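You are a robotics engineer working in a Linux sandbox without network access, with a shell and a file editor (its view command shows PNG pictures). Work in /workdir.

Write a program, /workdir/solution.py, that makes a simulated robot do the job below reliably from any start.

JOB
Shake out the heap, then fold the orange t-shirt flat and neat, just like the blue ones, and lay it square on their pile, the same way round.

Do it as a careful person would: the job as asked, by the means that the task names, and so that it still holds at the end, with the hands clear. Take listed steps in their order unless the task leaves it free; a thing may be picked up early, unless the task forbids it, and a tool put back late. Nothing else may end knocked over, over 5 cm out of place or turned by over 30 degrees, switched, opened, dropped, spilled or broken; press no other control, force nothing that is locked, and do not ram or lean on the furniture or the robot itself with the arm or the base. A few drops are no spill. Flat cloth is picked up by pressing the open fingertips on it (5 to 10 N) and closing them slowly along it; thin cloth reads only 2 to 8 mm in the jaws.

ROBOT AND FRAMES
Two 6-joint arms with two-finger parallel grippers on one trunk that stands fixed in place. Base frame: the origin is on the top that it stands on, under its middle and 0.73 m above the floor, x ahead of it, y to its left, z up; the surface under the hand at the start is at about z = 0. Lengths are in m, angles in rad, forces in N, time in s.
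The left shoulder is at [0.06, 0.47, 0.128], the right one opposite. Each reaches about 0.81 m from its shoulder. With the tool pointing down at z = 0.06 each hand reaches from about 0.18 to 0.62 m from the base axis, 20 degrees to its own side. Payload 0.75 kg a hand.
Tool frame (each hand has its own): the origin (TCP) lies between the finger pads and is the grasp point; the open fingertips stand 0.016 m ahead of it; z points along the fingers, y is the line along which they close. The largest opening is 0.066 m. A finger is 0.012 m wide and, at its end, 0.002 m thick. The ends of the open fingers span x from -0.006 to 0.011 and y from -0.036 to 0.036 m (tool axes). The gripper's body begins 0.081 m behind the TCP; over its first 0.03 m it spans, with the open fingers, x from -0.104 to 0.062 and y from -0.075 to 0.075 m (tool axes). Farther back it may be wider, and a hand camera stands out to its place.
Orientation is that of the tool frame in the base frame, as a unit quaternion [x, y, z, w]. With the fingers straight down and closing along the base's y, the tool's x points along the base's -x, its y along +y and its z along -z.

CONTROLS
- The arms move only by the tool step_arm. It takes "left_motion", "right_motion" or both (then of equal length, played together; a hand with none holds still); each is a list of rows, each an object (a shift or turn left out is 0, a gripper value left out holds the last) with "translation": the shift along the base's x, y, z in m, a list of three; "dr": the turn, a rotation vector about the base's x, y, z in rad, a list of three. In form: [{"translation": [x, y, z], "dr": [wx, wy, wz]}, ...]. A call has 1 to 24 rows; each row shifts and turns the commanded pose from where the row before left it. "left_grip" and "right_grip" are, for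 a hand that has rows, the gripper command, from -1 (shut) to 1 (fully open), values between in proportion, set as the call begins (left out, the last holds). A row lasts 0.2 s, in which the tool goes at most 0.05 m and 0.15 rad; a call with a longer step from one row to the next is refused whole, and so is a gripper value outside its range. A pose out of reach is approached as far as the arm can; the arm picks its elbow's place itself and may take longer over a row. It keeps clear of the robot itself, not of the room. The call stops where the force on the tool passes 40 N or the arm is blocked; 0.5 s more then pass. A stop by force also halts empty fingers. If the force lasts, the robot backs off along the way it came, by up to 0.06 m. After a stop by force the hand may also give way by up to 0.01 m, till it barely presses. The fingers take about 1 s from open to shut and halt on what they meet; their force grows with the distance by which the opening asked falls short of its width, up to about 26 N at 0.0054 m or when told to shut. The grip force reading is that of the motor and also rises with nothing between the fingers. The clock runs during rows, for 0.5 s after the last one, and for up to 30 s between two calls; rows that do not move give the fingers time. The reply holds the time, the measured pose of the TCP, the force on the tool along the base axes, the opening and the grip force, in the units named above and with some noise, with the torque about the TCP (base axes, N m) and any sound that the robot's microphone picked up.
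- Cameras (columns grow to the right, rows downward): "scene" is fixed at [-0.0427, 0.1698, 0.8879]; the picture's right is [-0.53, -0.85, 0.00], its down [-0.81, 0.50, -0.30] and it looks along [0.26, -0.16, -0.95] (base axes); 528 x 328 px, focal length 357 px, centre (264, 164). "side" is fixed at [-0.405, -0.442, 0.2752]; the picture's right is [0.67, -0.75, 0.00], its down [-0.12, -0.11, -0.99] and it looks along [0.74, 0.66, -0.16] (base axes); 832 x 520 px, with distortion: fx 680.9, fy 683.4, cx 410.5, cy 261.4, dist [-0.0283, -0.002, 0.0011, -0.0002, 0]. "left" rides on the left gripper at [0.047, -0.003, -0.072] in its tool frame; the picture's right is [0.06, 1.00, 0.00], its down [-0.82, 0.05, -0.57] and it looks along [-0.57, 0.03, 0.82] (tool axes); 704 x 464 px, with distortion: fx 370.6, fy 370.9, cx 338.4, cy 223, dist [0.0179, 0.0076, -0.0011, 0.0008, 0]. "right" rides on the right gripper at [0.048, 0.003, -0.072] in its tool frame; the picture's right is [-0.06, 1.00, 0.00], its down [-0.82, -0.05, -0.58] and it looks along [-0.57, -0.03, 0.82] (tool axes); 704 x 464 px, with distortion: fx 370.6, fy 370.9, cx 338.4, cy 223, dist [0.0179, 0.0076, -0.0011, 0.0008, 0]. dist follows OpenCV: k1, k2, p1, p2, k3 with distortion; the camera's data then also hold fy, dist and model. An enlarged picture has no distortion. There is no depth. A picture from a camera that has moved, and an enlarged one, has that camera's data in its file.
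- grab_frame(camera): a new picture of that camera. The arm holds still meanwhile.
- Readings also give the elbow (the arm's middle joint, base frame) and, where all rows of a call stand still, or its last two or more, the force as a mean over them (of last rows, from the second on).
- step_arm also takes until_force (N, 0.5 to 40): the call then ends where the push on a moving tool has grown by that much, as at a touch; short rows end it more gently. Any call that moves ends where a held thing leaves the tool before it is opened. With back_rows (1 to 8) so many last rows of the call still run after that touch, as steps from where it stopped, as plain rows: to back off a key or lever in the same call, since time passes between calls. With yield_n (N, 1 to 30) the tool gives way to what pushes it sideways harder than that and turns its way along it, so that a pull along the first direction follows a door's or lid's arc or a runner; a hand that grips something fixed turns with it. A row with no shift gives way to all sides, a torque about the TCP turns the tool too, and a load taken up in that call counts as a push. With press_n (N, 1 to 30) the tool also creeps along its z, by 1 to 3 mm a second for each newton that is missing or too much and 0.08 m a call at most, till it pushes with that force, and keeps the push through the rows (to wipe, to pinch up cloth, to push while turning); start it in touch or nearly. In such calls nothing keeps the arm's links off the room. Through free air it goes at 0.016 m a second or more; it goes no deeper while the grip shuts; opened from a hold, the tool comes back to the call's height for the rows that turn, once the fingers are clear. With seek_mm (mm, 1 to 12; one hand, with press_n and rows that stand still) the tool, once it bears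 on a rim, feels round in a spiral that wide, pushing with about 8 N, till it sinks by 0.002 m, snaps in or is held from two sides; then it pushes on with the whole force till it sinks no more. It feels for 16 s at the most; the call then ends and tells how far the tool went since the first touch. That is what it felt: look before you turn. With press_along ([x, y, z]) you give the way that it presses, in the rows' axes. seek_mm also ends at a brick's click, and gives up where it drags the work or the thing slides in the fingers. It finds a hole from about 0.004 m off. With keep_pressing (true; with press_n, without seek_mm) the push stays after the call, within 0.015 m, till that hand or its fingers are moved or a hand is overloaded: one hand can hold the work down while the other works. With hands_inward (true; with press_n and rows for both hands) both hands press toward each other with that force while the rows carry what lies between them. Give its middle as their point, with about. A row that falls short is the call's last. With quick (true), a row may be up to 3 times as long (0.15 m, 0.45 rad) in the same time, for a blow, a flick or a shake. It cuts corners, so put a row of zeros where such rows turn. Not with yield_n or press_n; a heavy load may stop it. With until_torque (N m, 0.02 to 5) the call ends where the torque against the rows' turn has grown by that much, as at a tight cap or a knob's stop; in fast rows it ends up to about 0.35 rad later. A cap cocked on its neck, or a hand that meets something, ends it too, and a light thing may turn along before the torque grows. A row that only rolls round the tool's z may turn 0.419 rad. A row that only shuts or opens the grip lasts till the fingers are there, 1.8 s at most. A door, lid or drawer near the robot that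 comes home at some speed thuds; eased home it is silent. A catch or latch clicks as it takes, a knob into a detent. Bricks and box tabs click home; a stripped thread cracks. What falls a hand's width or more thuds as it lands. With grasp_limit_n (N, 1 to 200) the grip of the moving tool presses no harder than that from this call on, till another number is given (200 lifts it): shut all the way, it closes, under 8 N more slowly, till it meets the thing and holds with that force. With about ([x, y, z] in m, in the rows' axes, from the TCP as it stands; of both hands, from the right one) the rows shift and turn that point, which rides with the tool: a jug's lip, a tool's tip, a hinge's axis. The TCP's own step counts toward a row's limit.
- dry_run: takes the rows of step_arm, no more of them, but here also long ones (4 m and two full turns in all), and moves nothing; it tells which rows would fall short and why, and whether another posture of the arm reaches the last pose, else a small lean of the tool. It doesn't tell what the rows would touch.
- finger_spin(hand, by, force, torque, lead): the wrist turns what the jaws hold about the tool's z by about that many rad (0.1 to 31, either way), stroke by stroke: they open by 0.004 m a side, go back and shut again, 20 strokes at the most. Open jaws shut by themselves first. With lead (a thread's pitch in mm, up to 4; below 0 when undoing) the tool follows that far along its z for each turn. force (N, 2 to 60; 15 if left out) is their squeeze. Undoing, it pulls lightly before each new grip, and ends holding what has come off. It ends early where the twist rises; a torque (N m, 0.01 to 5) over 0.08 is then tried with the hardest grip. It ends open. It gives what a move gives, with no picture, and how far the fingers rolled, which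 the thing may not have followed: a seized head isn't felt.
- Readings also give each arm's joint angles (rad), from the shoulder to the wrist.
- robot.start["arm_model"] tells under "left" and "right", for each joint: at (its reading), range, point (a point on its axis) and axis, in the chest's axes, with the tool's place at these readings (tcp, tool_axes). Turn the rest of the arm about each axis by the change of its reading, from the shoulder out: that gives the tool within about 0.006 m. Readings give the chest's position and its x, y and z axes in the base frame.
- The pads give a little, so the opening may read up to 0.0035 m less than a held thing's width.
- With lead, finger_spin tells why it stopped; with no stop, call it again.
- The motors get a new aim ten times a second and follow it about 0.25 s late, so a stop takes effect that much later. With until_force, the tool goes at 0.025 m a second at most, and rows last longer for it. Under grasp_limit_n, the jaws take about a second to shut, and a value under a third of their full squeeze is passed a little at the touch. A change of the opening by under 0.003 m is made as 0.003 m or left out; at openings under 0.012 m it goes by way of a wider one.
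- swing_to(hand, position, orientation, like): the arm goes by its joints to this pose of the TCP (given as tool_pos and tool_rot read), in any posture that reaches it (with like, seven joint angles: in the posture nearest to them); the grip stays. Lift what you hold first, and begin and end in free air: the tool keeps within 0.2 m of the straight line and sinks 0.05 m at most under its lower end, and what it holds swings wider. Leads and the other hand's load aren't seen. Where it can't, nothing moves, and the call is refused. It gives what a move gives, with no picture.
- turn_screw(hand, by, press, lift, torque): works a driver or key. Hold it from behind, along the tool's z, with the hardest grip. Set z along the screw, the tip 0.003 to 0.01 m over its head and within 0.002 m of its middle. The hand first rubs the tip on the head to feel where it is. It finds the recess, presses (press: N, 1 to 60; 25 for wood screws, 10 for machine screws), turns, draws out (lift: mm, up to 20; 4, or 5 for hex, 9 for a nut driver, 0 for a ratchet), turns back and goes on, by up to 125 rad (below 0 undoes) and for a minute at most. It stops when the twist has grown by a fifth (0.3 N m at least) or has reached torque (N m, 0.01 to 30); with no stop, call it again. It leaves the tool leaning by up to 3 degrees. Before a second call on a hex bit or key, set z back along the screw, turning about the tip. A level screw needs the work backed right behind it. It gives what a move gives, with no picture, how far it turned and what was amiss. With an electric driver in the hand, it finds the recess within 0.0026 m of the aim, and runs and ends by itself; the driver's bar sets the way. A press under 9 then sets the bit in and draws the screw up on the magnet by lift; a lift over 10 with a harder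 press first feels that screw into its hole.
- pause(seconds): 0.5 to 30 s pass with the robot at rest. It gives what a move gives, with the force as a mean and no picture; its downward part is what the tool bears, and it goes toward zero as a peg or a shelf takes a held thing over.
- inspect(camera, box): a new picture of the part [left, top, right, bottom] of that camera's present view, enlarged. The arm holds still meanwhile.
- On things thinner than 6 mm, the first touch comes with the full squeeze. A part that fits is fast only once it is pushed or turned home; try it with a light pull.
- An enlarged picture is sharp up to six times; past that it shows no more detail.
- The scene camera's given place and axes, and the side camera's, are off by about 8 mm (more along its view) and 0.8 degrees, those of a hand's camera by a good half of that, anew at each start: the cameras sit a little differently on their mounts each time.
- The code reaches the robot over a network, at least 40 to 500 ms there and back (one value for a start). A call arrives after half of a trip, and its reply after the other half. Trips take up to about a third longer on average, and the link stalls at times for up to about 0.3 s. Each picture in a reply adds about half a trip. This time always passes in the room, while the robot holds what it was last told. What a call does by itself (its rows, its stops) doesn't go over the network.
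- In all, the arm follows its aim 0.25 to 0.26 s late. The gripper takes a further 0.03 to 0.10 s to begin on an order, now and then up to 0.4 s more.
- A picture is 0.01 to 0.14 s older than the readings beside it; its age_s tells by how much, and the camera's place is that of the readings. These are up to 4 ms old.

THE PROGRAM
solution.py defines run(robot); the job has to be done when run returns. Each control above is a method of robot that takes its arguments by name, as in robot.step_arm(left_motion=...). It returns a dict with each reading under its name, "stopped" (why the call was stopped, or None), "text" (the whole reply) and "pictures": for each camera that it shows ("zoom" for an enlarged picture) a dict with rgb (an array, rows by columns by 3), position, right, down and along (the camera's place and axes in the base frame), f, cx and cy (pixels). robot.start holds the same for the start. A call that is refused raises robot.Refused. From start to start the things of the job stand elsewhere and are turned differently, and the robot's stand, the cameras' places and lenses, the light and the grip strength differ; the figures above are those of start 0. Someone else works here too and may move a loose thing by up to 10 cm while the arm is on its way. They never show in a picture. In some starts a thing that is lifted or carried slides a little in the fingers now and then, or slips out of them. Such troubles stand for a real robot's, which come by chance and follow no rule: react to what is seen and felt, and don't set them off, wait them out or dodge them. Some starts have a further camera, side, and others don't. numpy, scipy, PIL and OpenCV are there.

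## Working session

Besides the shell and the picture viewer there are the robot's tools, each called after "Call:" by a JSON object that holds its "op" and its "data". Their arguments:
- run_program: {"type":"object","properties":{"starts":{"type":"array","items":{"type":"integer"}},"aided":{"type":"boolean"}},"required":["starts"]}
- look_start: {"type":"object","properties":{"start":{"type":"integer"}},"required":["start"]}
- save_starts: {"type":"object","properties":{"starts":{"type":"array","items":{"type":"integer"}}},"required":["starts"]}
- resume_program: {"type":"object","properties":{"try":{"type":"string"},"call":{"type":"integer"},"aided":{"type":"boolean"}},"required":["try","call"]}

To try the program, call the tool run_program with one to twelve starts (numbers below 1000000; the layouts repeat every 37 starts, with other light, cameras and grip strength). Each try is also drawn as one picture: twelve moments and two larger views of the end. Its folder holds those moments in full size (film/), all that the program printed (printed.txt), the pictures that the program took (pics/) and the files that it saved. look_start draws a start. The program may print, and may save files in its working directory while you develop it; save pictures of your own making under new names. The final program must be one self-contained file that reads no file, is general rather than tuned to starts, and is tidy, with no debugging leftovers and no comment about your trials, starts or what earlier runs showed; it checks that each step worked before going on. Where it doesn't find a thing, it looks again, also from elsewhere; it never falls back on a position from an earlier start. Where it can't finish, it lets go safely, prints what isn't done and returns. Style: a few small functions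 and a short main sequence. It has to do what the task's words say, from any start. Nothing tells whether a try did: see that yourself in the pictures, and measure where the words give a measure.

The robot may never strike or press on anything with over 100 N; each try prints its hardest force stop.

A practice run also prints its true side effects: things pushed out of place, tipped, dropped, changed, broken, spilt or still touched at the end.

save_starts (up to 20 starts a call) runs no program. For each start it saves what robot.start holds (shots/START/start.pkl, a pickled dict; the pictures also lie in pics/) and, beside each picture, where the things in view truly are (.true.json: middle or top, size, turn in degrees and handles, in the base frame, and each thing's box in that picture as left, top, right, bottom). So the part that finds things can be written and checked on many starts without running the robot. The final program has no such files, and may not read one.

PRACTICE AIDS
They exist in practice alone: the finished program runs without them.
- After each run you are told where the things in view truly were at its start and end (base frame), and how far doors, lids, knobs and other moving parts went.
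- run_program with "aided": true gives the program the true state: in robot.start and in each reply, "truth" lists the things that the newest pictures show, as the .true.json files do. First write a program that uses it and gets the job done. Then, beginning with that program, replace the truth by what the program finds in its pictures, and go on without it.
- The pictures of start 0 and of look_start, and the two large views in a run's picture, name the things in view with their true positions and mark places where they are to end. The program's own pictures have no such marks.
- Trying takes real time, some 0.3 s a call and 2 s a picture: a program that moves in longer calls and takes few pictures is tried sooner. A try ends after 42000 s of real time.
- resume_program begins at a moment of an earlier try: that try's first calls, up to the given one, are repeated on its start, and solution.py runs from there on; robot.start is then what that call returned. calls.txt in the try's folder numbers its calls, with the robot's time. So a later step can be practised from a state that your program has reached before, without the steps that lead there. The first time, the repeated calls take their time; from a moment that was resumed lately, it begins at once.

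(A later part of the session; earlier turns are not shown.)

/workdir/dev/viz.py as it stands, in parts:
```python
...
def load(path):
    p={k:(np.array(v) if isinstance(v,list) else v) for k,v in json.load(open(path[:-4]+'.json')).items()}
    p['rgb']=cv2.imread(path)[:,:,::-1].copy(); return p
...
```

```bash
cd /workdir; cat dev/dg; dev/dg 045 | cut -c1-170 | head -330
```

```text
#!/bin/bash
cd /workdir; for d in runs/$1*; do echo "== $d"; awk '/ w=/{match($0,/ w=[0-9]+/); w=substr($0,RSTART+3,RLENGTH-3); n=$1} /^hold/{printf "%s%s ", ($2=="True"?"V":"S"), $3} /^laid/{s=$0; sub(/.*\] /,"",s); split(s,a," "); printf "(%s/%s%s) ", a[1], a[5], (a[9]=="True"?"p":"")} /^span 0.[3-9]/{printf "SHAKE "} /^fit.*far/{s=$0; sub(/.*\] /,"",s); split(s,a," "); printf "[far %s %s %s] ", $5,$6,a[5]} /^(SETB|strip|packet|finger|span 0.1|result|ACC|REJ|pile|RELEASE|short|way|collar at)/{gsub(/ +/," "); printf "\n  #%s w%s %s ", n, w, substr($0,1,125)} /Error/{printf "\n  #%s w%s %s", n,w,$0} END{print ""}' $d/log.txt; done
== runs/045_start113

  # w RELEASE 0.03 SHAKE V0.316 (1.44/3.63p) SHAKE S0.38 V0.357 (1.32/2.64) S0.355 V0.356 (0.57/1.64) V0.356 (0.49/0.98) S0.378 V0.36 (0.53/1.05) SHAKE S0.387 S0.396 
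  #182 w4953 SETBACK stopped in row 4 (right hand): the held thing left the tool; the commanded pose is now the measured one SHAKE SHAKE 
  #233 w6066     if time.time()-robot.t0>WALL-2000: raise TimeoutError
  #233 w6066 TimeoutError
== runs/045_start121

  # w RELEASE 0.03 SHAKE V0.351 (0.16/0.33) [far -0.009, 0.106] 0.37] 
  #78 w1909 strip [0.216 0.13 ] -0.05 [0.209 0.501] fill 0.94 
  #87 w2065 way [-0.014 -0.377] 0.021 
  #101 w2216 pile [0.569 0.251] 18.9 seen [0.561 0.238] 0.4 
  #115 w2407 packet [ 0.244 -0.047] -1.312 [0.211 0.262] fill 0.91 
  #120 w2446 finger left 43 [-0. -0.007] [-0.008 -0.003] 
  #120 w2446 finger right 39 [-0.007 0.006] [-0.015 0.004] 
  #127 w2788 span 0.13 0.164 -0.01 
  #129 w2811 short 0.059 
  #137 w3184 SETBACK stopped in row 2 (left hand): the force on the tool passed its limit at 40 N (the readings are from after the stop);  SHAKE V0.354 (0.92/1.85) S0.374
  #295 w6281     if time.time()-robot.t0>WALL-2000: raise TimeoutError
  #295 w6281 TimeoutError
== runs/045_start124

  # w RELEASE 0.03 SHAKE S0.343 SHAKE V0.34 (0.82/1.64) S0.384 V0.349 (0.58/1.16) S0.392 V0.346 (0.59/1.17) S0.397 SHAKE V0.317 (0.14/0.29) [far 3.105, 0.091] 1.08] 
  #235 w5098 strip [ 0.211 -0.13 ] 0.11 [0.311 0.476] fill 0.63 
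  #235 w5098 SETBACK the sides are not folded in neatly S0.391 S0.396 V0.348 (0.05/0.11) [far 3.127, 0.108] 0.35] 
  #311 w6173 strip [ 0.225 -0.13 ] 0.12 [0.298 0.475] fill 0.66 
  #311 w6173 SETBACK the sides are not folded in neatly 
  #312 w6175     if time.time()-robot.t0>WALL-2000: raise TimeoutError
  #312 w6175 TimeoutError
== runs/045_start125

  # w RELEASE 0.02 SHAKE V0.324 (0.83/1.81p) V0.339 (0.84/1.68) V0.339 (0.15/0.29) [far 0.024, 0.1] 0.46] 
  #97 w2470 strip [0.212 0.135] -0.02 [0.212 0.494] fill 0.91 
  #106 w2674 way [-0.004 -0.372] -0.004 
  #123 w2937 pile [0.57 0.242] 40.7 seen [0.567 0.244] 0.72 
  #131 w3098 packet [ 0.257 -0.034] -1.292 [0.223 0.249] fill 0.88 
  #136 w3151 finger left 102 [-0.005 0.012] [-0.015 0.001] 
  #136 w3151 finger right 98 [ 0.017 -0.007] [0.009 0.007] 
  #143 w3425 span 0.157 0.17 0.05 
  #145 w3452 short 0.016 
  #172 w4287 result [0.008 0.019] 0.0 [0.218 0.228] out 0.011 fill 1.01 blue 0.0023 True 
  #182 w4407 result [-0.002 -0.004] 0.12 [0.213 0.227] out 0.009 fill 1.0 blue 0.0001 True 
  #192 w4524 result [ 0.001 -0. ] 0.1 [0.216 0.228] out 0.011 fill 1.01 blue 0.0 True 
  #194 w4526 ACCEPTED 
== runs/045_start127

  # w RELEASE 0.03 SHAKE S0.311 S0.384 V0.34 (0.89/1.78) S0.362 V0.347 (1.11/2.21) S0.321 SHAKE V0.32 (1.04/2.76) S0.301 V0.322 (0.44/1.22) S0.303 S0.309 S0.335 SHAKE V0.
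  #231 w5809 SETBACK stopped in row 18 (right hand): the held thing left the tool; the commanded pose is now the measured one 
  #234 w5889     if time.time()-robot.t0>WALL-2000: raise TimeoutError
  #234 w5889 TimeoutError
== runs/045_start128

  # w RELEASE 0.03 SHAKE S0.38 V0.354 (0.5/2.39) V0.354 (0.7/2.21) S0.388 V0.356 (0.66/1.33) S0.389 V0.355 (1.06/2.12) SHAKE V0.341 (0.59/1.18) S0.388 V0.339 (0.72/1.44) 
  #233 w6010     if time.time()-robot.t0>WALL-2000: raise TimeoutError
  #233 w6010 TimeoutError
== runs/045_start136

  # w RELEASE 0.03 SHAKE V0.321 (0.42/0.85) S0.384 V0.36 (0.13/0.26) [far 0.078, 0.094] 0.51] 
  #108 w2661 strip [0.193 0.123] -0.04 [0.249 0.489] fill 0.79 
  #108 w2661 SETBACK the sides are not folded in neatly V0.318 (0.63/1.27) S0.384 V0.354 (0.11/0.21) [far 0.025, 0.102] 0.23] 
  #179 w4215 strip [0.205 0.126] -0.01 [0.201 0.488] fill 0.91 
  #188 w4387 way [-0.008 -0.38 ] 0.011 
  #202 w4534 pile [0.495 0.191] 44.1 seen [0.499 0.211] 0.791 
  #210 w4657 packet [ 0.207 -0.117] -1.332 [0.205 0.247] fill 0.9 
  #215 w4696 finger left 20 [-0.028 -0.008] [-0.017 -0.006] 
  #215 w4696 finger right 84 [-0.005 -0.002] [-0.003 -0.006] 
  #222 w4994 span 0.142 0.166 -0.03 
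  #224 w5016 short 0.0 
  #241 w5480 result [0.008 0.007] 0.1 [0.194 0.211] out 0.009 fill 1.01 blue 0.0008 True 
  #251 w5591 result [ 0.003 -0. ] 0.09 [0.189 0.212] out 0.011 fill 1.01 blue 0.0003 True 
  #253 w5593 ACCEPTED 
== runs/045_start138

  # w RELEASE 0.03 SHAKE V0.349 (0.52/1.03) V0.349 (0.33/0.65) S0.393 V0.35 (0.7/1.39) V0.35 (0.16/0.33) [far -0.017, 0.102] 0.35] 
  #101 w2342 strip [0.204 0.12 ] -0.04 [0.206 0.503] fill 0.93 
  #110 w2487 way [-0.026 -0.381] 0.025 
  #124 w2633 pile [0.541 0.246] 44.2 seen [0.552 0.257] 0.74 
  #132 w2786 packet [ 0.229 -0.057] -1.312 [0.216 0.255] fill 0.89 
  #137 w2809 finger left 30 [-0.026 -0.012] [-0.016 0.002] 
  #144 w3083 span 0.15 0.172 -0.02 
  #146 w3089 short 0.003 
  #162 w3431 result [ 0.009 -0.007] 0.23 [0.198 0.21 ] out 0.013 fill 1.01 blue 0.0 True 
  #172 w3547 result [ 0.002 -0.001] 0.21 [0.19 0.209] out 0.016 fill 1.0 blue 0.0005 True 
  #182 w3656 result [ 0.001 -0.001] 0.15 [0.192 0.205] out 0.016 fill 1.0 blue 0.0004 True 
  #184 w3657 SETBACK the shirt on the pile is not neat SHAKE S0.381 SHAKE V0.337 (1.65/3.29) SHAKE S0.383 
  #296 w5922     if time.time()-robot.t0>WALL-2000: raise TimeoutError
  #296 w5922 TimeoutError
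== runs/045_start142

  # w RELEASE 0.02 SHAKE V0.391 (1.22/2.44) SHAKE V0.356 (1.69/3.38) SHAKE S0.36 S0.313 V0.371 (0.47/0.93) S0.311 V0.35 (0.22/0.53) [far 3.2, 0.102] 0.57] 
  #178 w4782 strip [ 0.19 -0.092] 0.17 [0.231 0.489] fill 0.87 
  #190 w5017 way [ 0.012 -0.392] 0.015 
  #205 w5167 pile [0.42 0.106] 40.0 seen [0.413 0.097] 0.74 
  #219 w5385 packet [ 0.191 -0.153] 1.66 [0.231 0.247] fill 0.86 
  #227 w5478 finger left 41 [0.003 0.009] [-0.005 -0.027] 
  #227 w5478 finger right 20 [0.015 0.023] [ 0.011 -0.015] 
  #235 w5717 span 0.149 0.167 -0.03 
  #237 w5721 short 0.0 
  #253 w5999 result [-0.029 -0.01 ] -0.04 [0.21 0.21] out 0.011 fill 1.0 blue 0.002 True 
  #263 w6063 result [-0.004 0.001] -0.03 [0.204 0.213] out 0.012 fill 1.0 blue 0.0004 True 
  #265 w6065 ACCEPTED 
== runs/045_start144

  # w RELEASE 0.02 SHAKE V0.374 (0.56/1.13) S0.381 V0.346 (0.22/0.44) [far -0.009, 0.103] 0.47] 
  #86 w2218 strip [0.167 0.124] 0.12 [0.22 0.496] fill 0.89 
  #95 w2380 way [ 0.003 -0.364] -0.006 
  #110 w2554 pile [0.555 0.258] 51.2 seen [0.554 0.26 ] 0.881 
  #118 w2705 packet [ 0.222 -0.031] -1.292 [0.222 0.254] fill 0.89 
  #123 w2741 finger left 58 [-0.013 -0.003] [ 0.01 -0.001] 
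  #123 w2741 finger right 72 [0.014 0.003] [0.03 0.001] 
  #130 w3083 span 0.162 0.172 -0.06 
  #132 w3089 short 0.007 
  #149 w3471 result [-0.019 0.004] -0.03 [0.211 0.226] out 0.009 fill 1.01 blue 0.0 True 
  #159 w3575 result [-0.012 0. ] -0.05 [0.216 0.224] out 0.012 fill 1.01 blue 0.0 True 
  #169 w3667 result [-0.001 -0.001] -0.04 [0.218 0.224] out 0.011 fill 1.01 blue 0.0 True 
  #171 w3668 ACCEPTED 
  #171 w3668 SETBACK trying the redo SHAKE S0.402 S0.399 V0.351 (0.26/0.52) [far -0.001, 0.099] 0.25] 
  #268 w5422 strip [0.185 0.123] -0.03 [0.208 0.493] fill 0.92 
  #278 w5611 way [-0.013 -0.36 ] 0.007 
  #292 w5721 pile [0.555 0.257] 50.7 seen [0.554 0.26 ] 0.851 
  #300 w5831 packet [ 0.227 -0.029] -1.332 [0.21 0.259] fill 0.9 
  #305 w5857 finger left 65 [-0.011 -0.003] [ 0.011 -0.001] 
  #305 w5857 finger right 55 [0.016 0. ] [0.03 0. ] 
  #312 w6029 span 0.165 0.171 -0.1 
  #314 w6032 short 0.006 
  #332 w6370 result [-0.009 0. ] -0.04 [0.204 0.231] out 0.011 fill 1.01 blue 0.0 True 
  #334 w6372 ACCEPTED 
== runs/045_start145

  # w RELEASE 0.02 SHAKE S0.376 S0.321 SHAKE S0.375 S0.347 V0.354 (0.17/0.36) [far 3.143, 0.104] 0.53] 
  #137 w3205 strip [ 0.234 -0.152] 0.14 [0.317 0.506] fill 0.59 
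  #137 w3205 SETBACK the sides are not folded in neatly 
  #215 w3326 SETBACK the end of the shirt could not be picked up 
  #317 w3905 SETBACK the end of the shirt could not be picked up 
  #395 w4024 SETBACK the end of the shirt could not be picked up 
  #473 w4148 SETBACK the end of the shirt could not be picked up 
  #551 w4265 SETBACK the end of the shirt could not be picked up 
  #629 w4383 SETBACK the end of the shirt could not be picked up 
  #707 w4500 SETBACK the end of the shirt could not be picked up 
  #785 w4619 SETBACK the end of the shirt could not be picked up 
  #863 w4735 SETBACK the end of the shirt could not be picked up 
  #941 w4859 SETBACK the end of the shirt could not be picked up 
  #1019 w4982 SETBACK the end of the shirt could not be picked up 
== runs/045_start147

  # w RELEASE 0.02 SHAKE V0.311 (1.55/3.09) SHAKE S0.394 S0.391 V0.337 
  #101 w2871 SETBACK stopped in row 5 (right hand): the held thing left the tool; the commanded pose is now the measured one SHAKE S0.35 V0.349 (0.08/0.33) [far -0.015, 0
  #179 w4510 strip [0.172 0.139] 0.05 [0.207 0.497] fill 0.91 
  #188 w4669 way [ 0.003 -0.372] 0.01 
  #202 w4821 pile [0.57 0.258] 45.6 seen [0.572 0.269] 0.77 
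  #210 w4972 packet [ 0.225 -0.03 ] -1.352 [0.21 0.256] fill 0.9 
  #215 w5013 finger left 24 [-0.027 -0.009] [-0.009 -0.017] 
  #215 w5013 finger right 20 [-0.014 0.01 ] [-0.002 -0.002] 
  #222 w5261 span 0.12 0.17 -0.01 
  #224 w5269 short 0.041 
  #250 w5870 result [ 0.018 -0.006] 0.03 [0.198 0.229] out 0.011 fill 1.0 blue 0.0016 True 
  #260 w5965 result [-0.002 0. ] 0.06 [0.197 0.229] out 0.01 fill 1.0 blue 0.0 True 
  #262 w5967 ACCEPTED 
```

```bash
cd /workdir; for f in at.py fits.py res.py span.py holds.py keep; do echo "== $f"; cat dev/$f; done; df -h /workdir | tail -1; nproc
```

```text
== at.py
"""at.py cols W half RUN:call,call ... : crops round the true shirt of the pictures taken in these calls"""
import sys,json,re; sys.path.insert(0,'/workdir/dev')
from viz import *
def pictures(r):
    out={};n={};t=None;last=None
    for l in open(f'/workdir/runs/{r}/log.txt'):
        if 'TRUTH' in l:
            t=json.loads(l.split('TRUTH')[1])['centre']
            if last: out[last][1]=t
        m=re.match(r'(\d+) grab_frame camera=(\w+)',l)
        if m:
            n[m[2]]=n.get(m[2],0)+1; fs=sorted(glob.glob(f'/workdir/keep/{r}/*_{m[2]}.png')); last=int(m[1]); out[last]=[fs[min(n[m[2]],len(fs)-1)],t,m[2]]
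    return out
if __name__=='__main__':
    cols,W,half=int(sys.argv[1]),int(sys.argv[2]),float(sys.argv[3]); ims=[];L=[]
    for a in sys.argv[4:]:
        r,calls=a.split(':'); r=r.replace('_','_start'); P=pictures(r)
        for i in map(int,calls.split(',')):
            f,c,_=P[i]; p=load(f); c=np.array(c); u,v=project(p,c); s=half*p['f']/np.linalg.norm(c-p['position']); k=W/2/s
            ims.append(cv2.warpAffine(p['rgb'][:,:,::-1].copy(),np.array([[k,0,W/2-k*u],[0,k,W*0.4-k*v]]),(W,int(W*.8)),flags=cv2.INTER_CUBIC)); L.append(f"{r.split('start')[1]}#{i}")
    sheet(ims,cols,'/workdir/pics/m0.png',labels=L)
== fits.py
"""fits.py RUNGLOB [width [cols [kinds]]]: each look with its logged fit drawn in, a start to a row"""
import sys,re; sys.path.insert(0,'/workdir/dev')
import viz,glob,json
from job import *
W=int(sys.argv[2]) if len(sys.argv)>2 else 260; cols=int(sys.argv[3]) if len(sys.argv)>3 else 6; kinds=tuple((sys.argv[4] if len(sys.argv)>4 else 'fit,laid').split(','))
ims=[];L=[]
for r in sum([sorted(glob.glob('/workdir/runs/'+g)) for g in sys.argv[1].split(',')],[]):
    pics=[p for p in sorted(glob.glob(r.replace('runs','keep')+'/*_scene.png') or glob.glob(r+'/pics/*_scene.png'))]; lines=open(r+'/log.txt').readlines()
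    k=len(pics)-sum('camera=scene' in l and 'grab' in l for l in lines)-1
    for l in lines:
        if 'grab_frame camera=scene' in l: k+=1; n=l.split()[0]
        if l.startswith(kinds) and not re.search(r'/[12] flaw|/0.0[24]/',l):
            o=top_view(viz.load(pics[k]))[:,:,::-1].copy(); m=re.match(r'(fit|laid) (\[.*?\])',l)
            if m:
                for q in cells(placed(np.array(json.loads(m[2])),along(OUTLINE,0.02))): cv2.circle(o,(int(q[1]),int(q[0])),1,(0,255,0),-1)
            ims.append(o[170:470,130:470]); L.append(f"{r.split('start')[1]}#{n} {l.split()[0]} "+(' '.join(l.split(']')[1].split()[:3 if ' s ' in l else 1]) if m else ''))

viz.sheet(ims,cols,'/workdir/pics/m0.png',size=(W,W*300//340),labels=L)
== res.py
"""res.py GLOB [cols W]: the survey pictures of each result, as maps round the shirt"""
import sys,re,glob; sys.path.insert(0,'/workdir/dev')
import viz
from at import pictures
from job import *
def surveys(globs):
    for r in sorted(sum([glob.glob('/workdir/runs/'+g) for g in globs.split(',')],[])):
        name=r.split('/')[-1]; P=pictures(name)
        for l in open(r+'/log.txt'):
            m=re.match(r'(\d+) grab_frame camera=left',l)
            if m: n=int(m[1])
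            m=re.match(r'pile .* seen \[(.*?)\] (\S+)',l)
            if m: seen=Site(np.array(m[1].split(),float),float(m[2]),'right')
            if l.startswith('result'): yield name.replace('_start','_')+'#%d'%n,viz.load(P[n][0]),seen,l
if __name__=='__main__':
    cols,W=(int(x) for x in sys.argv[2:4]) if len(sys.argv)>2 else (6,330); ims=[];L=[]
    for name,pic,seen,l in surveys(sys.argv[1]):
        a,b=np.meshgrid(np.linspace(-.16,.16,W),np.linspace(-.16,.16,W)); xy=seen.middle+turned(np.dstack([a,-b]),seen.angle)
        uv=project(pic,np.dstack([xy,np.full(a.shape,PILE_TOP+0.015)])).astype('f4')-0.5
        ims.append(cv2.remap(pic['rgb'][:,:,::-1].copy(),uv[...,0],uv[...,1],cv2.INTER_CUBIC)); L.append(name)
    viz.sheet(ims,cols,'/workdir/pics/m0.png',labels=L)
== span.py
import sys,json,glob,re; sys.path.insert(0,'/workdir/dev')
from job import *
rows=[]
for r in sorted(sum([glob.glob('/workdir/runs/'+g) for g in sys.argv[1].split(',')],[])):
    st=None
    for l in open(r+'/log.txt'):
        m=re.match(r'fit (\[.*?\]) ([\d.]+)',l)
        if m: f=json.loads(m[1]); st=dict(c0=float(m[2]),pin={},g={},sp=[],F=[],kind='flat' if f[4]>0.3 else 'fold')
        if st and 'step_arm' in l:
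            F={}
            for h,p,ff,n,g in re.findall(r' ([LR])(\[.*?\]) F(\[.*?\]).*? n=(\S+) g=(\S+)',l):
                st[h]=np.array(json.loads(p)); st['g'][h]=float(g); F[h]=np.array(json.loads(ff))
                if {'L':'left','R':'right'}[h]+'_grip=-1.0' in l: st['pin'][h]=st[h]; st['sp']=[];st['F']=[]
            if len(F)==2 and len(st['pin'])==2 and 'grip' not in l:
                d=st['L']-st['R']; st['sp'].append(100*norm(d)); st['F'].append((F['R']-F['L'])@d/norm(d)/2)
            call=l.split()[0]
        m=re.match(r'laid (\[.*?\]) ([\d.]+)',l)
        if m and st and len(st['pin'])==2:
            f=np.array(json.loads(m[1])); hs='LR' if np.cos(f[2])>0 else 'RL'; p=100*norm(st['pin']['L']-st['pin']['R'])
            rows.append((float(m[2]),'%-12s #%-4s %-4s %s c0 %.2f gap %.1f %.1f pinch %.1f '%(r[14:],call,st['kind'],hs,st['c0'],*[1e3*st['g'][h] for h in hs],p)+' '.join('%+.1f'%(s-p) for s in st['sp'])+' F '+' '.join('%.0f'%s for s in st['F'])))
            st=None
for c,s in sorted(rows): print('%.2f'%c,s)
== holds.py
import sys,json,glob,re; sys.path.insert(0,'/workdir/dev')
from job import *
np.set_printoptions(precision=1,suppress=True,linewidth=200)
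rows=[]
for r in sorted(sum([glob.glob('/workdir/runs/'+g) for g in sys.argv[1].split(',')],[])):
    st=None
    for l in open(r+'/log.txt'):
        if 'TRUTH' in l: t=json.loads(l.split('TRUTH')[1])
        m=re.match(r'fit (\[.*?\]) ([\d.]+)',l)
        if m: f=json.loads(m[1]); st=dict(fit=f,c0=float(m[2]),own=np.array(t['own_corners']),pin={},g={},n={},kind='flat' if f[4]>0.3 else 'T' if abs(np.cos(f[3]))<0.35 else 'side' if abs(np.cos(f[3]))>0.93 else 'D')
        if st and 'step_arm' in l:
            for h,p,n,g in re.findall(r' ([LR])(\[.*?\]) F.*? n=(\S+) g=(\S+)',l):
                if {'L':'left','R':'right'}[h]+'_grip=-1.0' in l: st['pin'][h]=np.array(json.loads(p))
                st['g'][h]=float(g); st['n'][h]=int(n); st[h]=np.array(json.loads(p))
            call=l.split()[0]
        m=re.match(r'laid (\[.*?\]) ([\d.]+)',l)
        if m and st:
            f=np.array(json.loads(m[1])); hs='LR' if np.cos(f[2])>0 else 'RL'; own=np.array(t['own_corners'])
            d0=[100*norm(st['own'][2*i:2*i+2,:2]-st['pin'][h][:2],axis=1).min() for i,h in enumerate(hs)]
            d1=[100*norm(own[2*i:2*i+2]-st[h]+(0,0,0.016),axis=1).min() for i,h in enumerate(hs)]
            rows.append((float(m[2]),'%-12s #%-4s %-4s %s c0 %.2f pinch-corner hem %.1f slv %.1f | laid %.1f %.1f | gap %.1f %.1f n %2d %2d apart %.1f -> %.1f'%(r[14:],call,st['kind'],hs,st['c0'],*d0,*d1,*[1e3*st['g'][h] for h in hs],*[st['n'][h] for h in hs],100*norm(st['pin']['L']-st['pin']['R']),100*norm(st['L']-st['R']))))
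            st=None
for c,s in sorted(rows,key=lambda x:(x[1].split()[2],x[0])): print('%.2f'%c,s)
== keep
#!/bin/bash
# keep RUN: copy a run's scene and hand pictures to a place that survives
cd /workdir; for d in runs/$1*; do k=keep/$(basename $d); mkdir -p $k; cp -n $d/pics/* $k/ 2>/dev/null; done; du -sh keep
/dev/vda        252G  6.6G   75G   9% /
2
```

```bash
cd /workdir; for s in 124:215,236 145:118,140; do r=${s%%:*}; ab=${s##*:}; awk -v a=${ab%%,*} -v b=${ab##*,} '/^[0-9]+ /{n=$1} n>=a&&n<=b' runs/045_start$r/log.txt | grep -v BLUE | sed -E 's/"(yaw|size|handles|top_z|turn)[^]]*\]?,//g' | cut -c1-230; echo; done | grep -v TRUTH
```

```text
215 grab_frame camera=left w=4719
sight left [0.246 0.22 ] [0.008 0.018] 0.008
216 grab_frame camera=right w=4720
sight right [ 0.432 -0.08 ] [0.012 0.021] 0.017
217 step_arm left=1 right=1 w=4721 t=429.9 L[0.2523, 0.2411, 0.0594] F[0.4, -1.1, 3.8] q=-0.2 n=0 g=0.0352 R[0.4436, -0.0583, 0.0455] F[1.9, 2.9, 4.5] q=-1.3 n=0 g=0.0356
218 step_arm left=7 right=7 press_n=6 w=4738 t=432.0 L[0.2532, 0.2392, 0.0177] F[-1.0, 3.5, 15.1] q=-0.1 n=0 g=0.0352 R[0.4436, -0.0589, 0.0176] F[-13.2, -13.4, 4.1] q=-1.3 n=0 g=0.0356
219 step_arm left=5 right=5 left_grip=-1.0 right_grip=-1.0 press_n=6 w=4842 t=438.5 L[0.251, 0.2386, 0.0177] F[-0.3, -2.9, 7.1] q=-0.1 n=8 g=0.0044 R[0.4441, -0.0586, 0.018] F[-6.2, -5.1, 8.7] q=-1.3 n=33 g=0.0028
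220 step_arm left=11 right=11 w=4891 t=441.4 L[0.1595, 0.2147, 0.0356] F[0.4, -0.8, 3.1] q=0.7 n=6 g=0.004 R[0.1896, -0.1321, 0.0372] F[0.3, 1.3, 4.9] q=0.3 n=34 g=0.0024
221 grab_frame camera=scene w=4894
crease 1 0.106 [-0.08   0.119] {'left': np.float64(-0.001), 'right': np.float64(0.02)}
222 step_arm left=3 right=3 w=4914 t=443.1 L[0.1606, 0.2167, 0.0354] F[-0.8, -1.0, 4.8] q=0.7 n=6 g=0.004 R[0.1583, -0.1417, 0.032] F[0.1, 4.6, 0.9] q=0.4 n=34 g=0.0024
223 grab_frame camera=scene w=4918
crease 1 0.106 [-0.029  0.108] {'left': np.float64(-0.003), 'right': np.float64(0.005)}
224 step_arm left=3 right=3 w=4938 t=444.8 L[0.1656, 0.2182, 0.0352] F[-1.8, -1.7, 3.8] q=0.7 n=6 g=0.004 R[0.1508, -0.1439, 0.0333] F[0.8, 4.0, 1.7] q=0.4 n=33 g=0.0024
225 grab_frame camera=scene w=4941
crease 1 0.106 [-0.007  0.105] {'left': np.float64(-0.003), 'right': np.float64(-0.001)}
226 step_arm left=12 right=12 left_grip=0.06 right_grip=0.06 quick=True w=4990 t=449.3 L[0.2934, 0.4402, 0.1983] F[-6.4, 0.5, -4.9] q=-0.0 n=0 g=0.035 R[0.3023, -0.3998, 0.1997] F[-6.2, -1.3, -4.1] q=-0.0 n=0 g=0.0344
227 step_arm right=6 right_grip=1.0 quick=True w=4992 t=451.2 R[0.2076, -0.1373, 0.0991] F[1.0, 0.9, 3.6] q=-0.2 n=0 g=0.066
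228 step_arm right=1 w=4993 t=452.1 R[0.2077, -0.1362, 0.0614] F[1.0, 1.2, 3.4] q=-0.2 n=0 g=0.066
229 step_arm right=7 press_n=6 w=5025 t=454.2 R[0.2073, -0.1354, 0.0225] F[0.0, -1.4, 11.4] q=-0.2 n=0 g=0.066
230 step_arm right=7 press_n=6 w=5065 t=456.4 R[0.211, -0.2603, 0.0223] F[4.9, 9.9, 10.6] q=-0.1 n=0 g=0.066
231 step_arm right=8 right_grip=1.0 quick=True w=5092 t=458.7 R[0.3, -0.3977, 0.1945] F[-4.2, -1.2, -4.5] q=-0.0 n=0 g=0.066
232 grab_frame camera=scene w=5092
233 step_arm right=10 right_grip=1.0 quick=True w=5095 t=461.7 R[0.3317, -0.316, 0.5123] F[-3.9, -3.9, -13.7] q=-2.6 n=0 g=0.066
234 grab_frame camera=right w=5095
235 step_arm right=10 quick=True w=5098 t=464.8 R[0.3023, -0.3974, 0.2029] F[-0.2, 0.4, 4.0] q=-0.0 n=0 g=0.066
turn right [-0.03   0.053 -0.101]
strip [ 0.211 -0.13 ] 0.11 [0.311 0.476] fill 0.63
SETBACK the sides are not folded in neatly
236 step_arm left=7 right=7 left_grip=0.06 right_grip=0.06 quick=True w=5100 t=467.0 L[0.2954, 0.4405, 0.2019] F[7.2, -0.2, 3.3] q=-0.0 n=0 g=0.035 R[0.3029, -0.3989, 0.2021] F[3.3, 1.0, 2.9] q=-0.0 n=0 g=0.035

118 step_arm left=7 right=7 left_grip=0.09 right_grip=0.09 quick=True w=2796 t=243.1 L[0.2812, 0.2729, 0.0981] F[1.9, -0.3, 3.7] q=-0.3 n=0 g=0.0354 R[0.4625, -0.0465, 0.0848] F[-13.4, -14.0, -1.9] q=-0.0 n=0 g=0.0348
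119 grab_frame camera=left w=2797
sight left [0.294 0.25 ] [-0.012  0.024] 0.019
120 grab_frame camera=right w=2798
sight right [ 0.47  -0.056] [0.002 0.03 ] 0.033
121 step_arm left=1 right=1 w=2799 t=244.9 L[0.2818, 0.2722, 0.0581] F[2.0, -1.7, 5.1] q=-0.3 n=0 g=0.0354 R[0.471, -0.0378, 0.0474] F[-10.3, -11.1, 0.3] q=-0.0 n=0 g=0.0348
122 step_arm left=7 right=7 press_n=6 w=2817 t=247.1 L[0.283, 0.2713, 0.0181] F[1.7, -1.7, 12.0] q=-0.3 n=0 g=0.0355 R[0.4753, -0.0331, 0.023] F[-2.7, -4.1, 9.2] q=-0.0 n=0 g=0.0346
123 step_arm left=5 right=5 left_grip=-1.0 right_grip=-1.0 press_n=6 w=2916 t=253.6 L[0.2823, 0.2697, 0.0181] F[1.1, -3.5, 8.3] q=-0.3 n=7 g=0.0052 R[0.4723, -0.0323, 0.0224] F[-11.5, -9.9, 7.3] q=-0.0 n=31 g=0.0027
124 step_arm left=16 right=16 w=2980 t=257.5 L[0.1766, 0.2382, 0.0368] F[1.8, -2.5, 2.8] q=0.7 n=6 g=0.0046 R[0.209, -0.107, 0.0325] F[0.6, 1.8, 4.4] q=0.3 n=31 g=0.0023
125 grab_frame camera=scene w=2983
crease 1 0.101 [-0.038  0.101] {'left': np.float64(-0.007), 'right': np.float64(0.004)}
126 step_arm left=3 right=3 w=3006 t=259.3 L[0.1863, 0.2406, 0.0359] F[-0.8, -2.2, 6.1] q=0.7 n=5 g=0.0046 R[0.2046, -0.1092, 0.0297] F[0.8, 3.3, 3.2] q=0.3 n=31 g=0.0023
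127 grab_frame camera=scene w=3009
crease 1 0.101 [-0.021  0.101] {'left': np.float64(-0.004), 'right': np.float64(0.002)}
128 step_arm left=11 right=11 left_grip=0.06 right_grip=0.06 quick=True w=3055 t=263.0 L[0.2734, 0.4397, 0.1989] F[-7.0, 2.1, -6.9] q=0.0 n=0 g=0.0346 R[0.2894, -0.3943, 0.1938] F[-6.4, -3.3, -4.4] q=-0.0 n=0 g=0.0354
129 step_arm right=6 right_grip=1.0 quick=True w=3057 t=264.9 R[0.2385, -0.1011, 0.092] F[-0.2, -0.5, 4.7] q=-0.1 n=0 g=0.066
130 step_arm right=1 w=3059 t=265.9 R[0.2371, -0.1006, 0.0562] F[0.6, 0.7, 4.3] q=-0.1 n=0 g=0.066
131 step_arm right=7 press_n=6 w=3097 t=268.0 R[0.2378, -0.0987, 0.0265] F[0.3, -1.3, 8.2] q=-0.1 n=0 g=0.0658
132 step_arm right=9 press_n=6 w=3159 t=270.5 R[0.2135, -0.2617, 0.0257] F[5.1, 9.2, 10.3] q=-0.0 n=0 g=0.066
133 step_arm right=8 right_grip=1.0 quick=True w=3198 t=272.9 R[0.2936, -0.3904, 0.1925] F[-2.7, -0.7, -5.0] q=-0.0 n=0 g=0.066
134 grab_frame camera=scene w=3199
135 step_arm right=10 right_grip=1.0 quick=True w=3201 t=276.0 R[0.3337, -0.3184, 0.5131] F[-6.2, -4.6, -13.7] q=-2.6 n=0 g=0.066
136 grab_frame camera=right w=3202
137 step_arm right=10 quick=True w=3205 t=279.1 R[0.2937, -0.3905, 0.2017] F[-0.2, -0.4, 4.1] q=-0.0 n=0 g=0.066
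turn right [-0.089  0.005 -0.032]
strip [ 0.234 -0.152] 0.14 [0.317 0.506] fill 0.59
SETBACK the sides are not folded in neatly
138 step_arm left=7 right=7 left_grip=0.06 right_grip=0.06 quick=True w=3207 t=281.3 L[0.2775, 0.4446, 0.1974] F[8.5, -1.3, 3.9] q=0.0 n=0 g=0.0346 R[0.2957, -0.3935, 0.2013] F[1.5, -0.1, 3.2] q=-0.0 n=0 g=0.035
139 grab_frame camera=scene w=3207
140 step_arm right=10 right_grip=1.0 quick=True w=3210 t=284.4 R[0.3342, -0.317, 0.5123] F[-4.2, -3.4, -13.1] q=-2.6 n=0 g=0.066
```

```bash
cd /workdir; grep -n "grab_frame camera=scene" runs/045_start136/log.txt | awk -F'[: ]' '$2>85&&$2<112{printf $2" "}'; grep -n "grab_frame camera=scene" runs/045_start124/log.txt | awk -F'[: ]' '$2>285&&$2<312{printf $2" "}'; python3 dev/at.py 4 480 0.36 045_124:225,232,234,310 045_145:127,134,136,139
```

```text
86 97 99 101 108 110 286 297 299 301 308 
```

View /workdir/pics/m0.png

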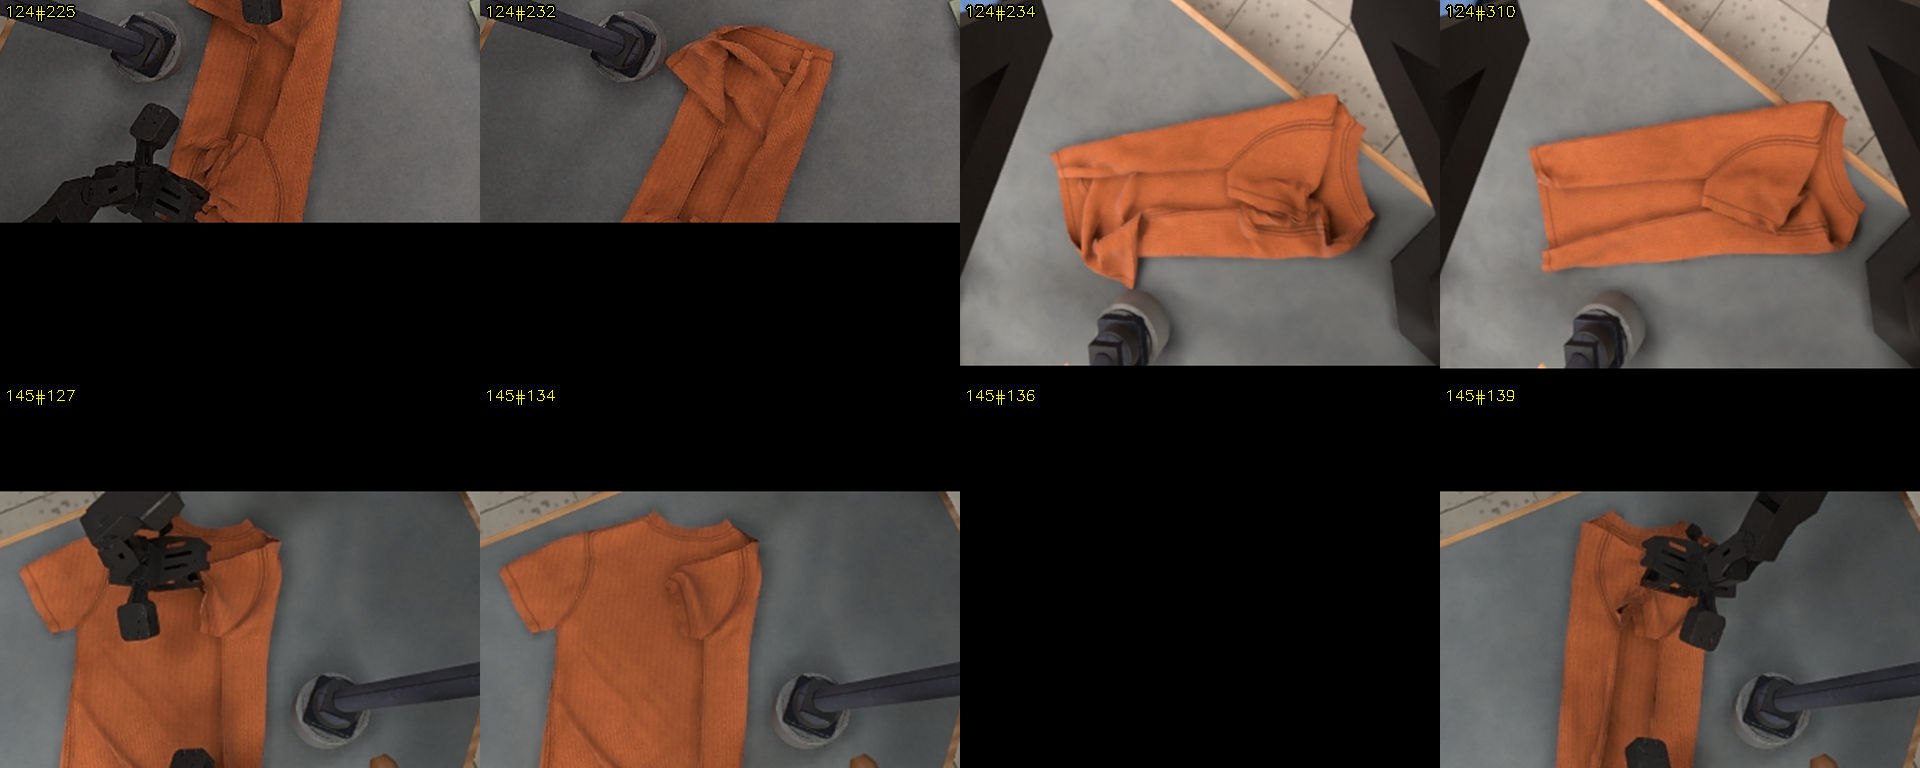

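```bash
cd /workdir; ls keep/045_start145 | wc -l; timeout 250 python3 dev/fits.py '045_start128,045_start113' 240 8
```

```text
518
```

View /workdir/pics/m0.png

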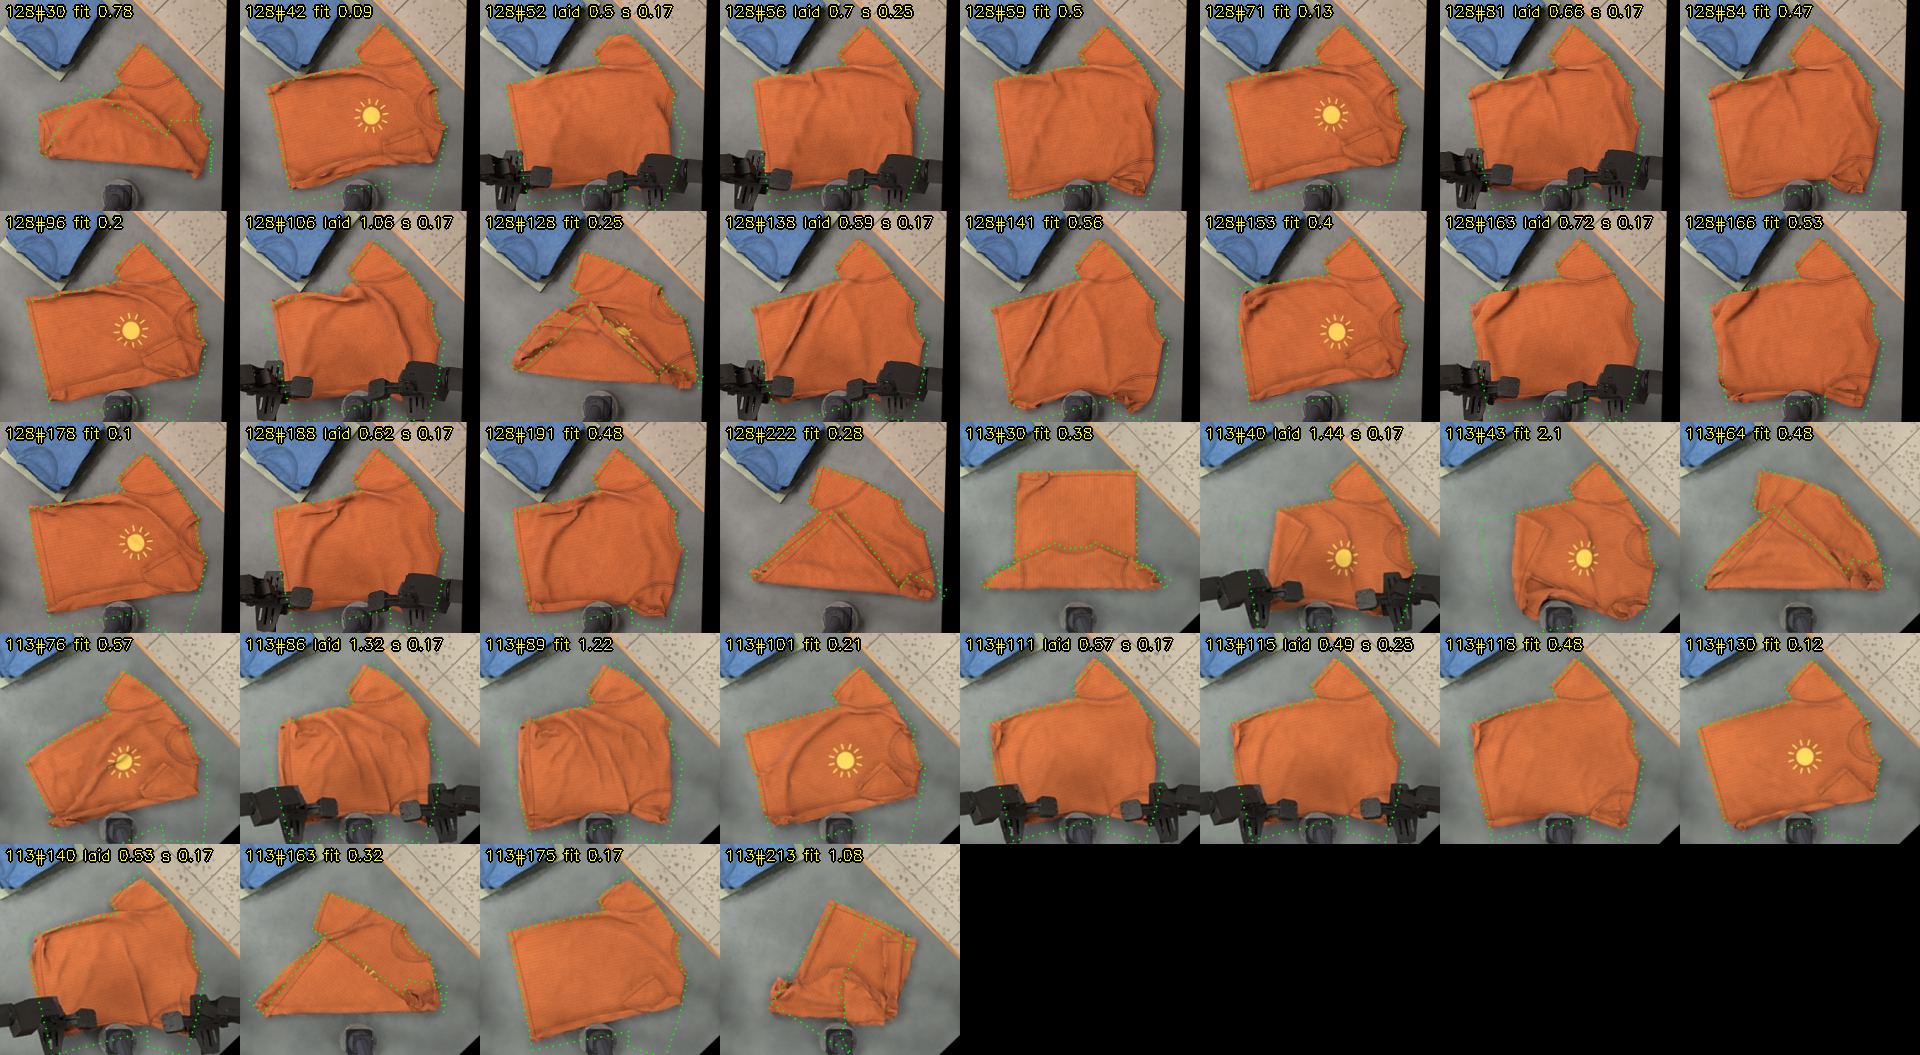

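```bash
cd /workdir; grep TRUTH runs/045_start147/log.txt | tail -1 | cut -c1-900; ls shots | head -3; python3 - <<'E'
import json,glob,re
f=sorted(glob.glob('shots/*/pics/*scene.true.json'))[0]
d=json.load(open(f))
for t in (d if isinstance(d,list) else d.get('things',d)): 
    if 'blue' in str(t)[:80]: print(str(t)[:400])
for r in sorted(glob.glob('runs/04[345]_*')):
    out=[]
    for l in open(r+'/log.txt'):
        if 'TRUTH' in l: t=json.loads(l.split('TRUTH')[1])
        k=l.split()[0] if l.strip() else ''
        if k in('strip','packet','result') or (k=='fit' and 'far' in l): out.append('%s %.1f'%(k[:3],100*(t['top_z']-(0.053 if k=='result' else 0))))
    print(r[5:],' '.join(out))
E
```

```text
   TRUTH {"centre": [0.574, 0.249, 0.066], "corners": [[0.431, 0.265, 0.079], [0.588, 0.101, 0.062], [0.717, 0.255, 0.062], [0.55, 0.395, 0.058]], "top_z": 0.089, "own_corners": [[0.503, 0.313, 0.059], [0.523, 0.362, 0.063], [0.534, 0.22, 0.067], [0.589, 0.285, 0.061]], "lies_open": 0.26, "neck": [0.497, 0.33, 0.058]}
0
1
10
{'name': 'folded blue t-shirt', 'centre': [0.492, 0.158, 0.043], 'size': [0.215, 0.244, 0.021], 'yaw': 62.0, 'tilt': 0, 'foot_top_z': [0.033, 0.053], 'box': [109, 56, 192, 136]}
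{'name': 'folded blue t-shirt', 'centre': [0.481, 0.166, 0.022], 'size': [0.215, 0.244, 0.021], 'yaw': 59.0, 'tilt': 0, 'foot_top_z': [0.01, 0.034], 'box': [134, 125, 190, 142]}
043_start0 
043_start10 
043_start11 str 4.8 pac 5.3 res 4.4
043_start21 
043_start26 
043_start3 str 4.1 pac 4.5 res 3.9
043_start39 
043_start43 str 4.4 pac 5.2 res 4.4
043_start44 
043_start49 str 3.6 pac 4.0 res 3.8
043_start5 
043_start59 str 4.4 pac 4.0 res 4.1
044_start100 
044_start104 fit 3.7 str 3.8 pac 5.4 pac 5.5 pac 5.2
044_start107 
044_start110 fit 4.2 str 4.1
044_start74 fit 3.7 str 4.1 pac 4.8 pac 4.6 res 4.7 res 4.0 res 4.5
044_start79 
044_start83 
044_start84 fit 2.9
044_start87 
044_start89 fit 3.1 str 3.0 pac 4.5 pac 4.4 res 4.0 res 3.9 res 3.8
044_start93 fit 3.3
044_start95 fit 3.7 str 3.9 pac 5.3 pac 5.3 res 4.5 res 4.5 res 4.5
045_start113 
045_start121 fit 3.4 str 3.4 pac 4.1
045_start124 fit 4.1 str 3.9 fit 3.1 str 3.1
045_start125 fit 3.2 str 3.5 pac 4.8 res 3.9 res 4.1 res 3.9
045_start127 
045_start128 
045_start136 fit 4.1 str 3.2 fit 3.0 str 4.7 pac 4.6 res 4.6 res 4.6
045_start138 fit 3.1 str 4.1 pac 5.2 res 4.8 res 5.3 res 5.5
045_start142 fit 4.3 str 2.9 pac 4.6 res 4.4 res 5.2
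045_start144 fit 3.8 str 3.7 pac 4.0 res 4.1 res 4.6 res 4.9 fit 3.8 str 3.6 pac 4.2 res 3.9
045_start145 fit 3.7 str 3.7
045_start147 fit 3.2 str 3.7 pac 3.7 res 3.6 res 3.6
```

```bash
cd /workdir; python3 - <<'E'
import glob,re,json
for r in sorted(glob.glob('runs/04[45]_*')):
    out=[];prev=None;hold=None
    for l in open(r+'/log.txt'):
        m=re.match(r'fit (\[.*?\]) ([\d.]+) area \S+ flaw (\S+) (\S+)',l)
        if m:
            if hold: out.append('%s>%s:%s/%s'%(prev,hold,m[2],m[3]))
            prev=('F' if json.loads(m[1])[4]>0.3 else 'd')+m[2]; hold=None
        if l.startswith('hold False'): hold='%.0f'%(100*float(l.split()[2]))
        if l.startswith(('span 0.','SETB')): hold=None
    print(r[5:],'  '.join(out))
E
```

```text
044_start100 d0.42>40:0.13/0.27
044_start104 d0.31>40:0.08/0.24  F0.08>39:0.51/1.02
044_start107 F0.63>39:0.1/0.24  F1.15>37:1.67/3.44
044_start110 d0.52>37:0.45/0.9  F0.45>40:0.1/0.2
044_start74 d0.18>37:1.08/2.15
044_start79 d0.6>34:0.39/0.96
044_start83 d0.1>39:0.96/2.01
044_start84 d0.78>38:1.35/2.7  F1.35>34:1.75/3.5  F1.75>34:1.23/2.46
044_start87 d1.24>32:0.57/1.14  F0.57>39:0.29/0.58  F1.09>38:0.72/1.43
044_start89 d0.56>38:0.1/0.2
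044_start93 F0.47>38:0.26/0.52
044_start95 d1.11>36:1.91/3.81
045_start113 d0.48>38:0.57/1.14  F1.22>36:0.21/1.04  F0.48>38:0.12/0.23  d0.32>39:0.17/0.34
045_start121 F1.07>37:0.29/0.58  F0.73>38:0.25/0.51
045_start124 d0.6>34:2.11/4.23  F1.57>38:0.06/0.13  F0.91>39:0.19/0.38  d0.63>39:0.23/0.46  F0.23>40:0.15/0.29
045_start125 
045_start127 d1.13>31:0.76/1.52  F0.76>38:0.9/1.81  F0.92>36:0.34/0.68  F1.86>30:1.36/2.72  F1.59>30:1.38/2.84  F1.38>31:1.38/2.75
045_start128 d0.78>38:0.09/0.18  F0.5>39:0.13/0.26  F0.47>39:0.2/0.39  F0.56>39:0.4/0.8  F0.53>39:0.1/0.19
045_start136 F0.75>38:0.12/0.24  F0.7>38:0.11/0.21
045_start138 F0.37>39:0.14/0.27  d0.43>38:2.34/4.69
045_start142 d1.07>36:1.07/2.14  F1.07>31:0.32/0.76  F0.54>31:1.29/2.59
045_start144 F0.58>38:0.17/0.34  d0.61>40:0.12/0.24  F0.12>40:0.12/0.24
045_start145 d1.01>38:1.59/3.17  F1.59>32:1.94/3.88  d0.64>38:1.33/2.66  F1.33>35:0.45/1.44
045_start147 d0.19>39:0.08/0.16  F0.08>39:0.16/0.32  d0.62>35:0.24/0.48
```

```bash
cd /workdir; timeout 250 python3 dev/fits.py '045_start127,045_start124' 240 8
```

```text
(no output)
```

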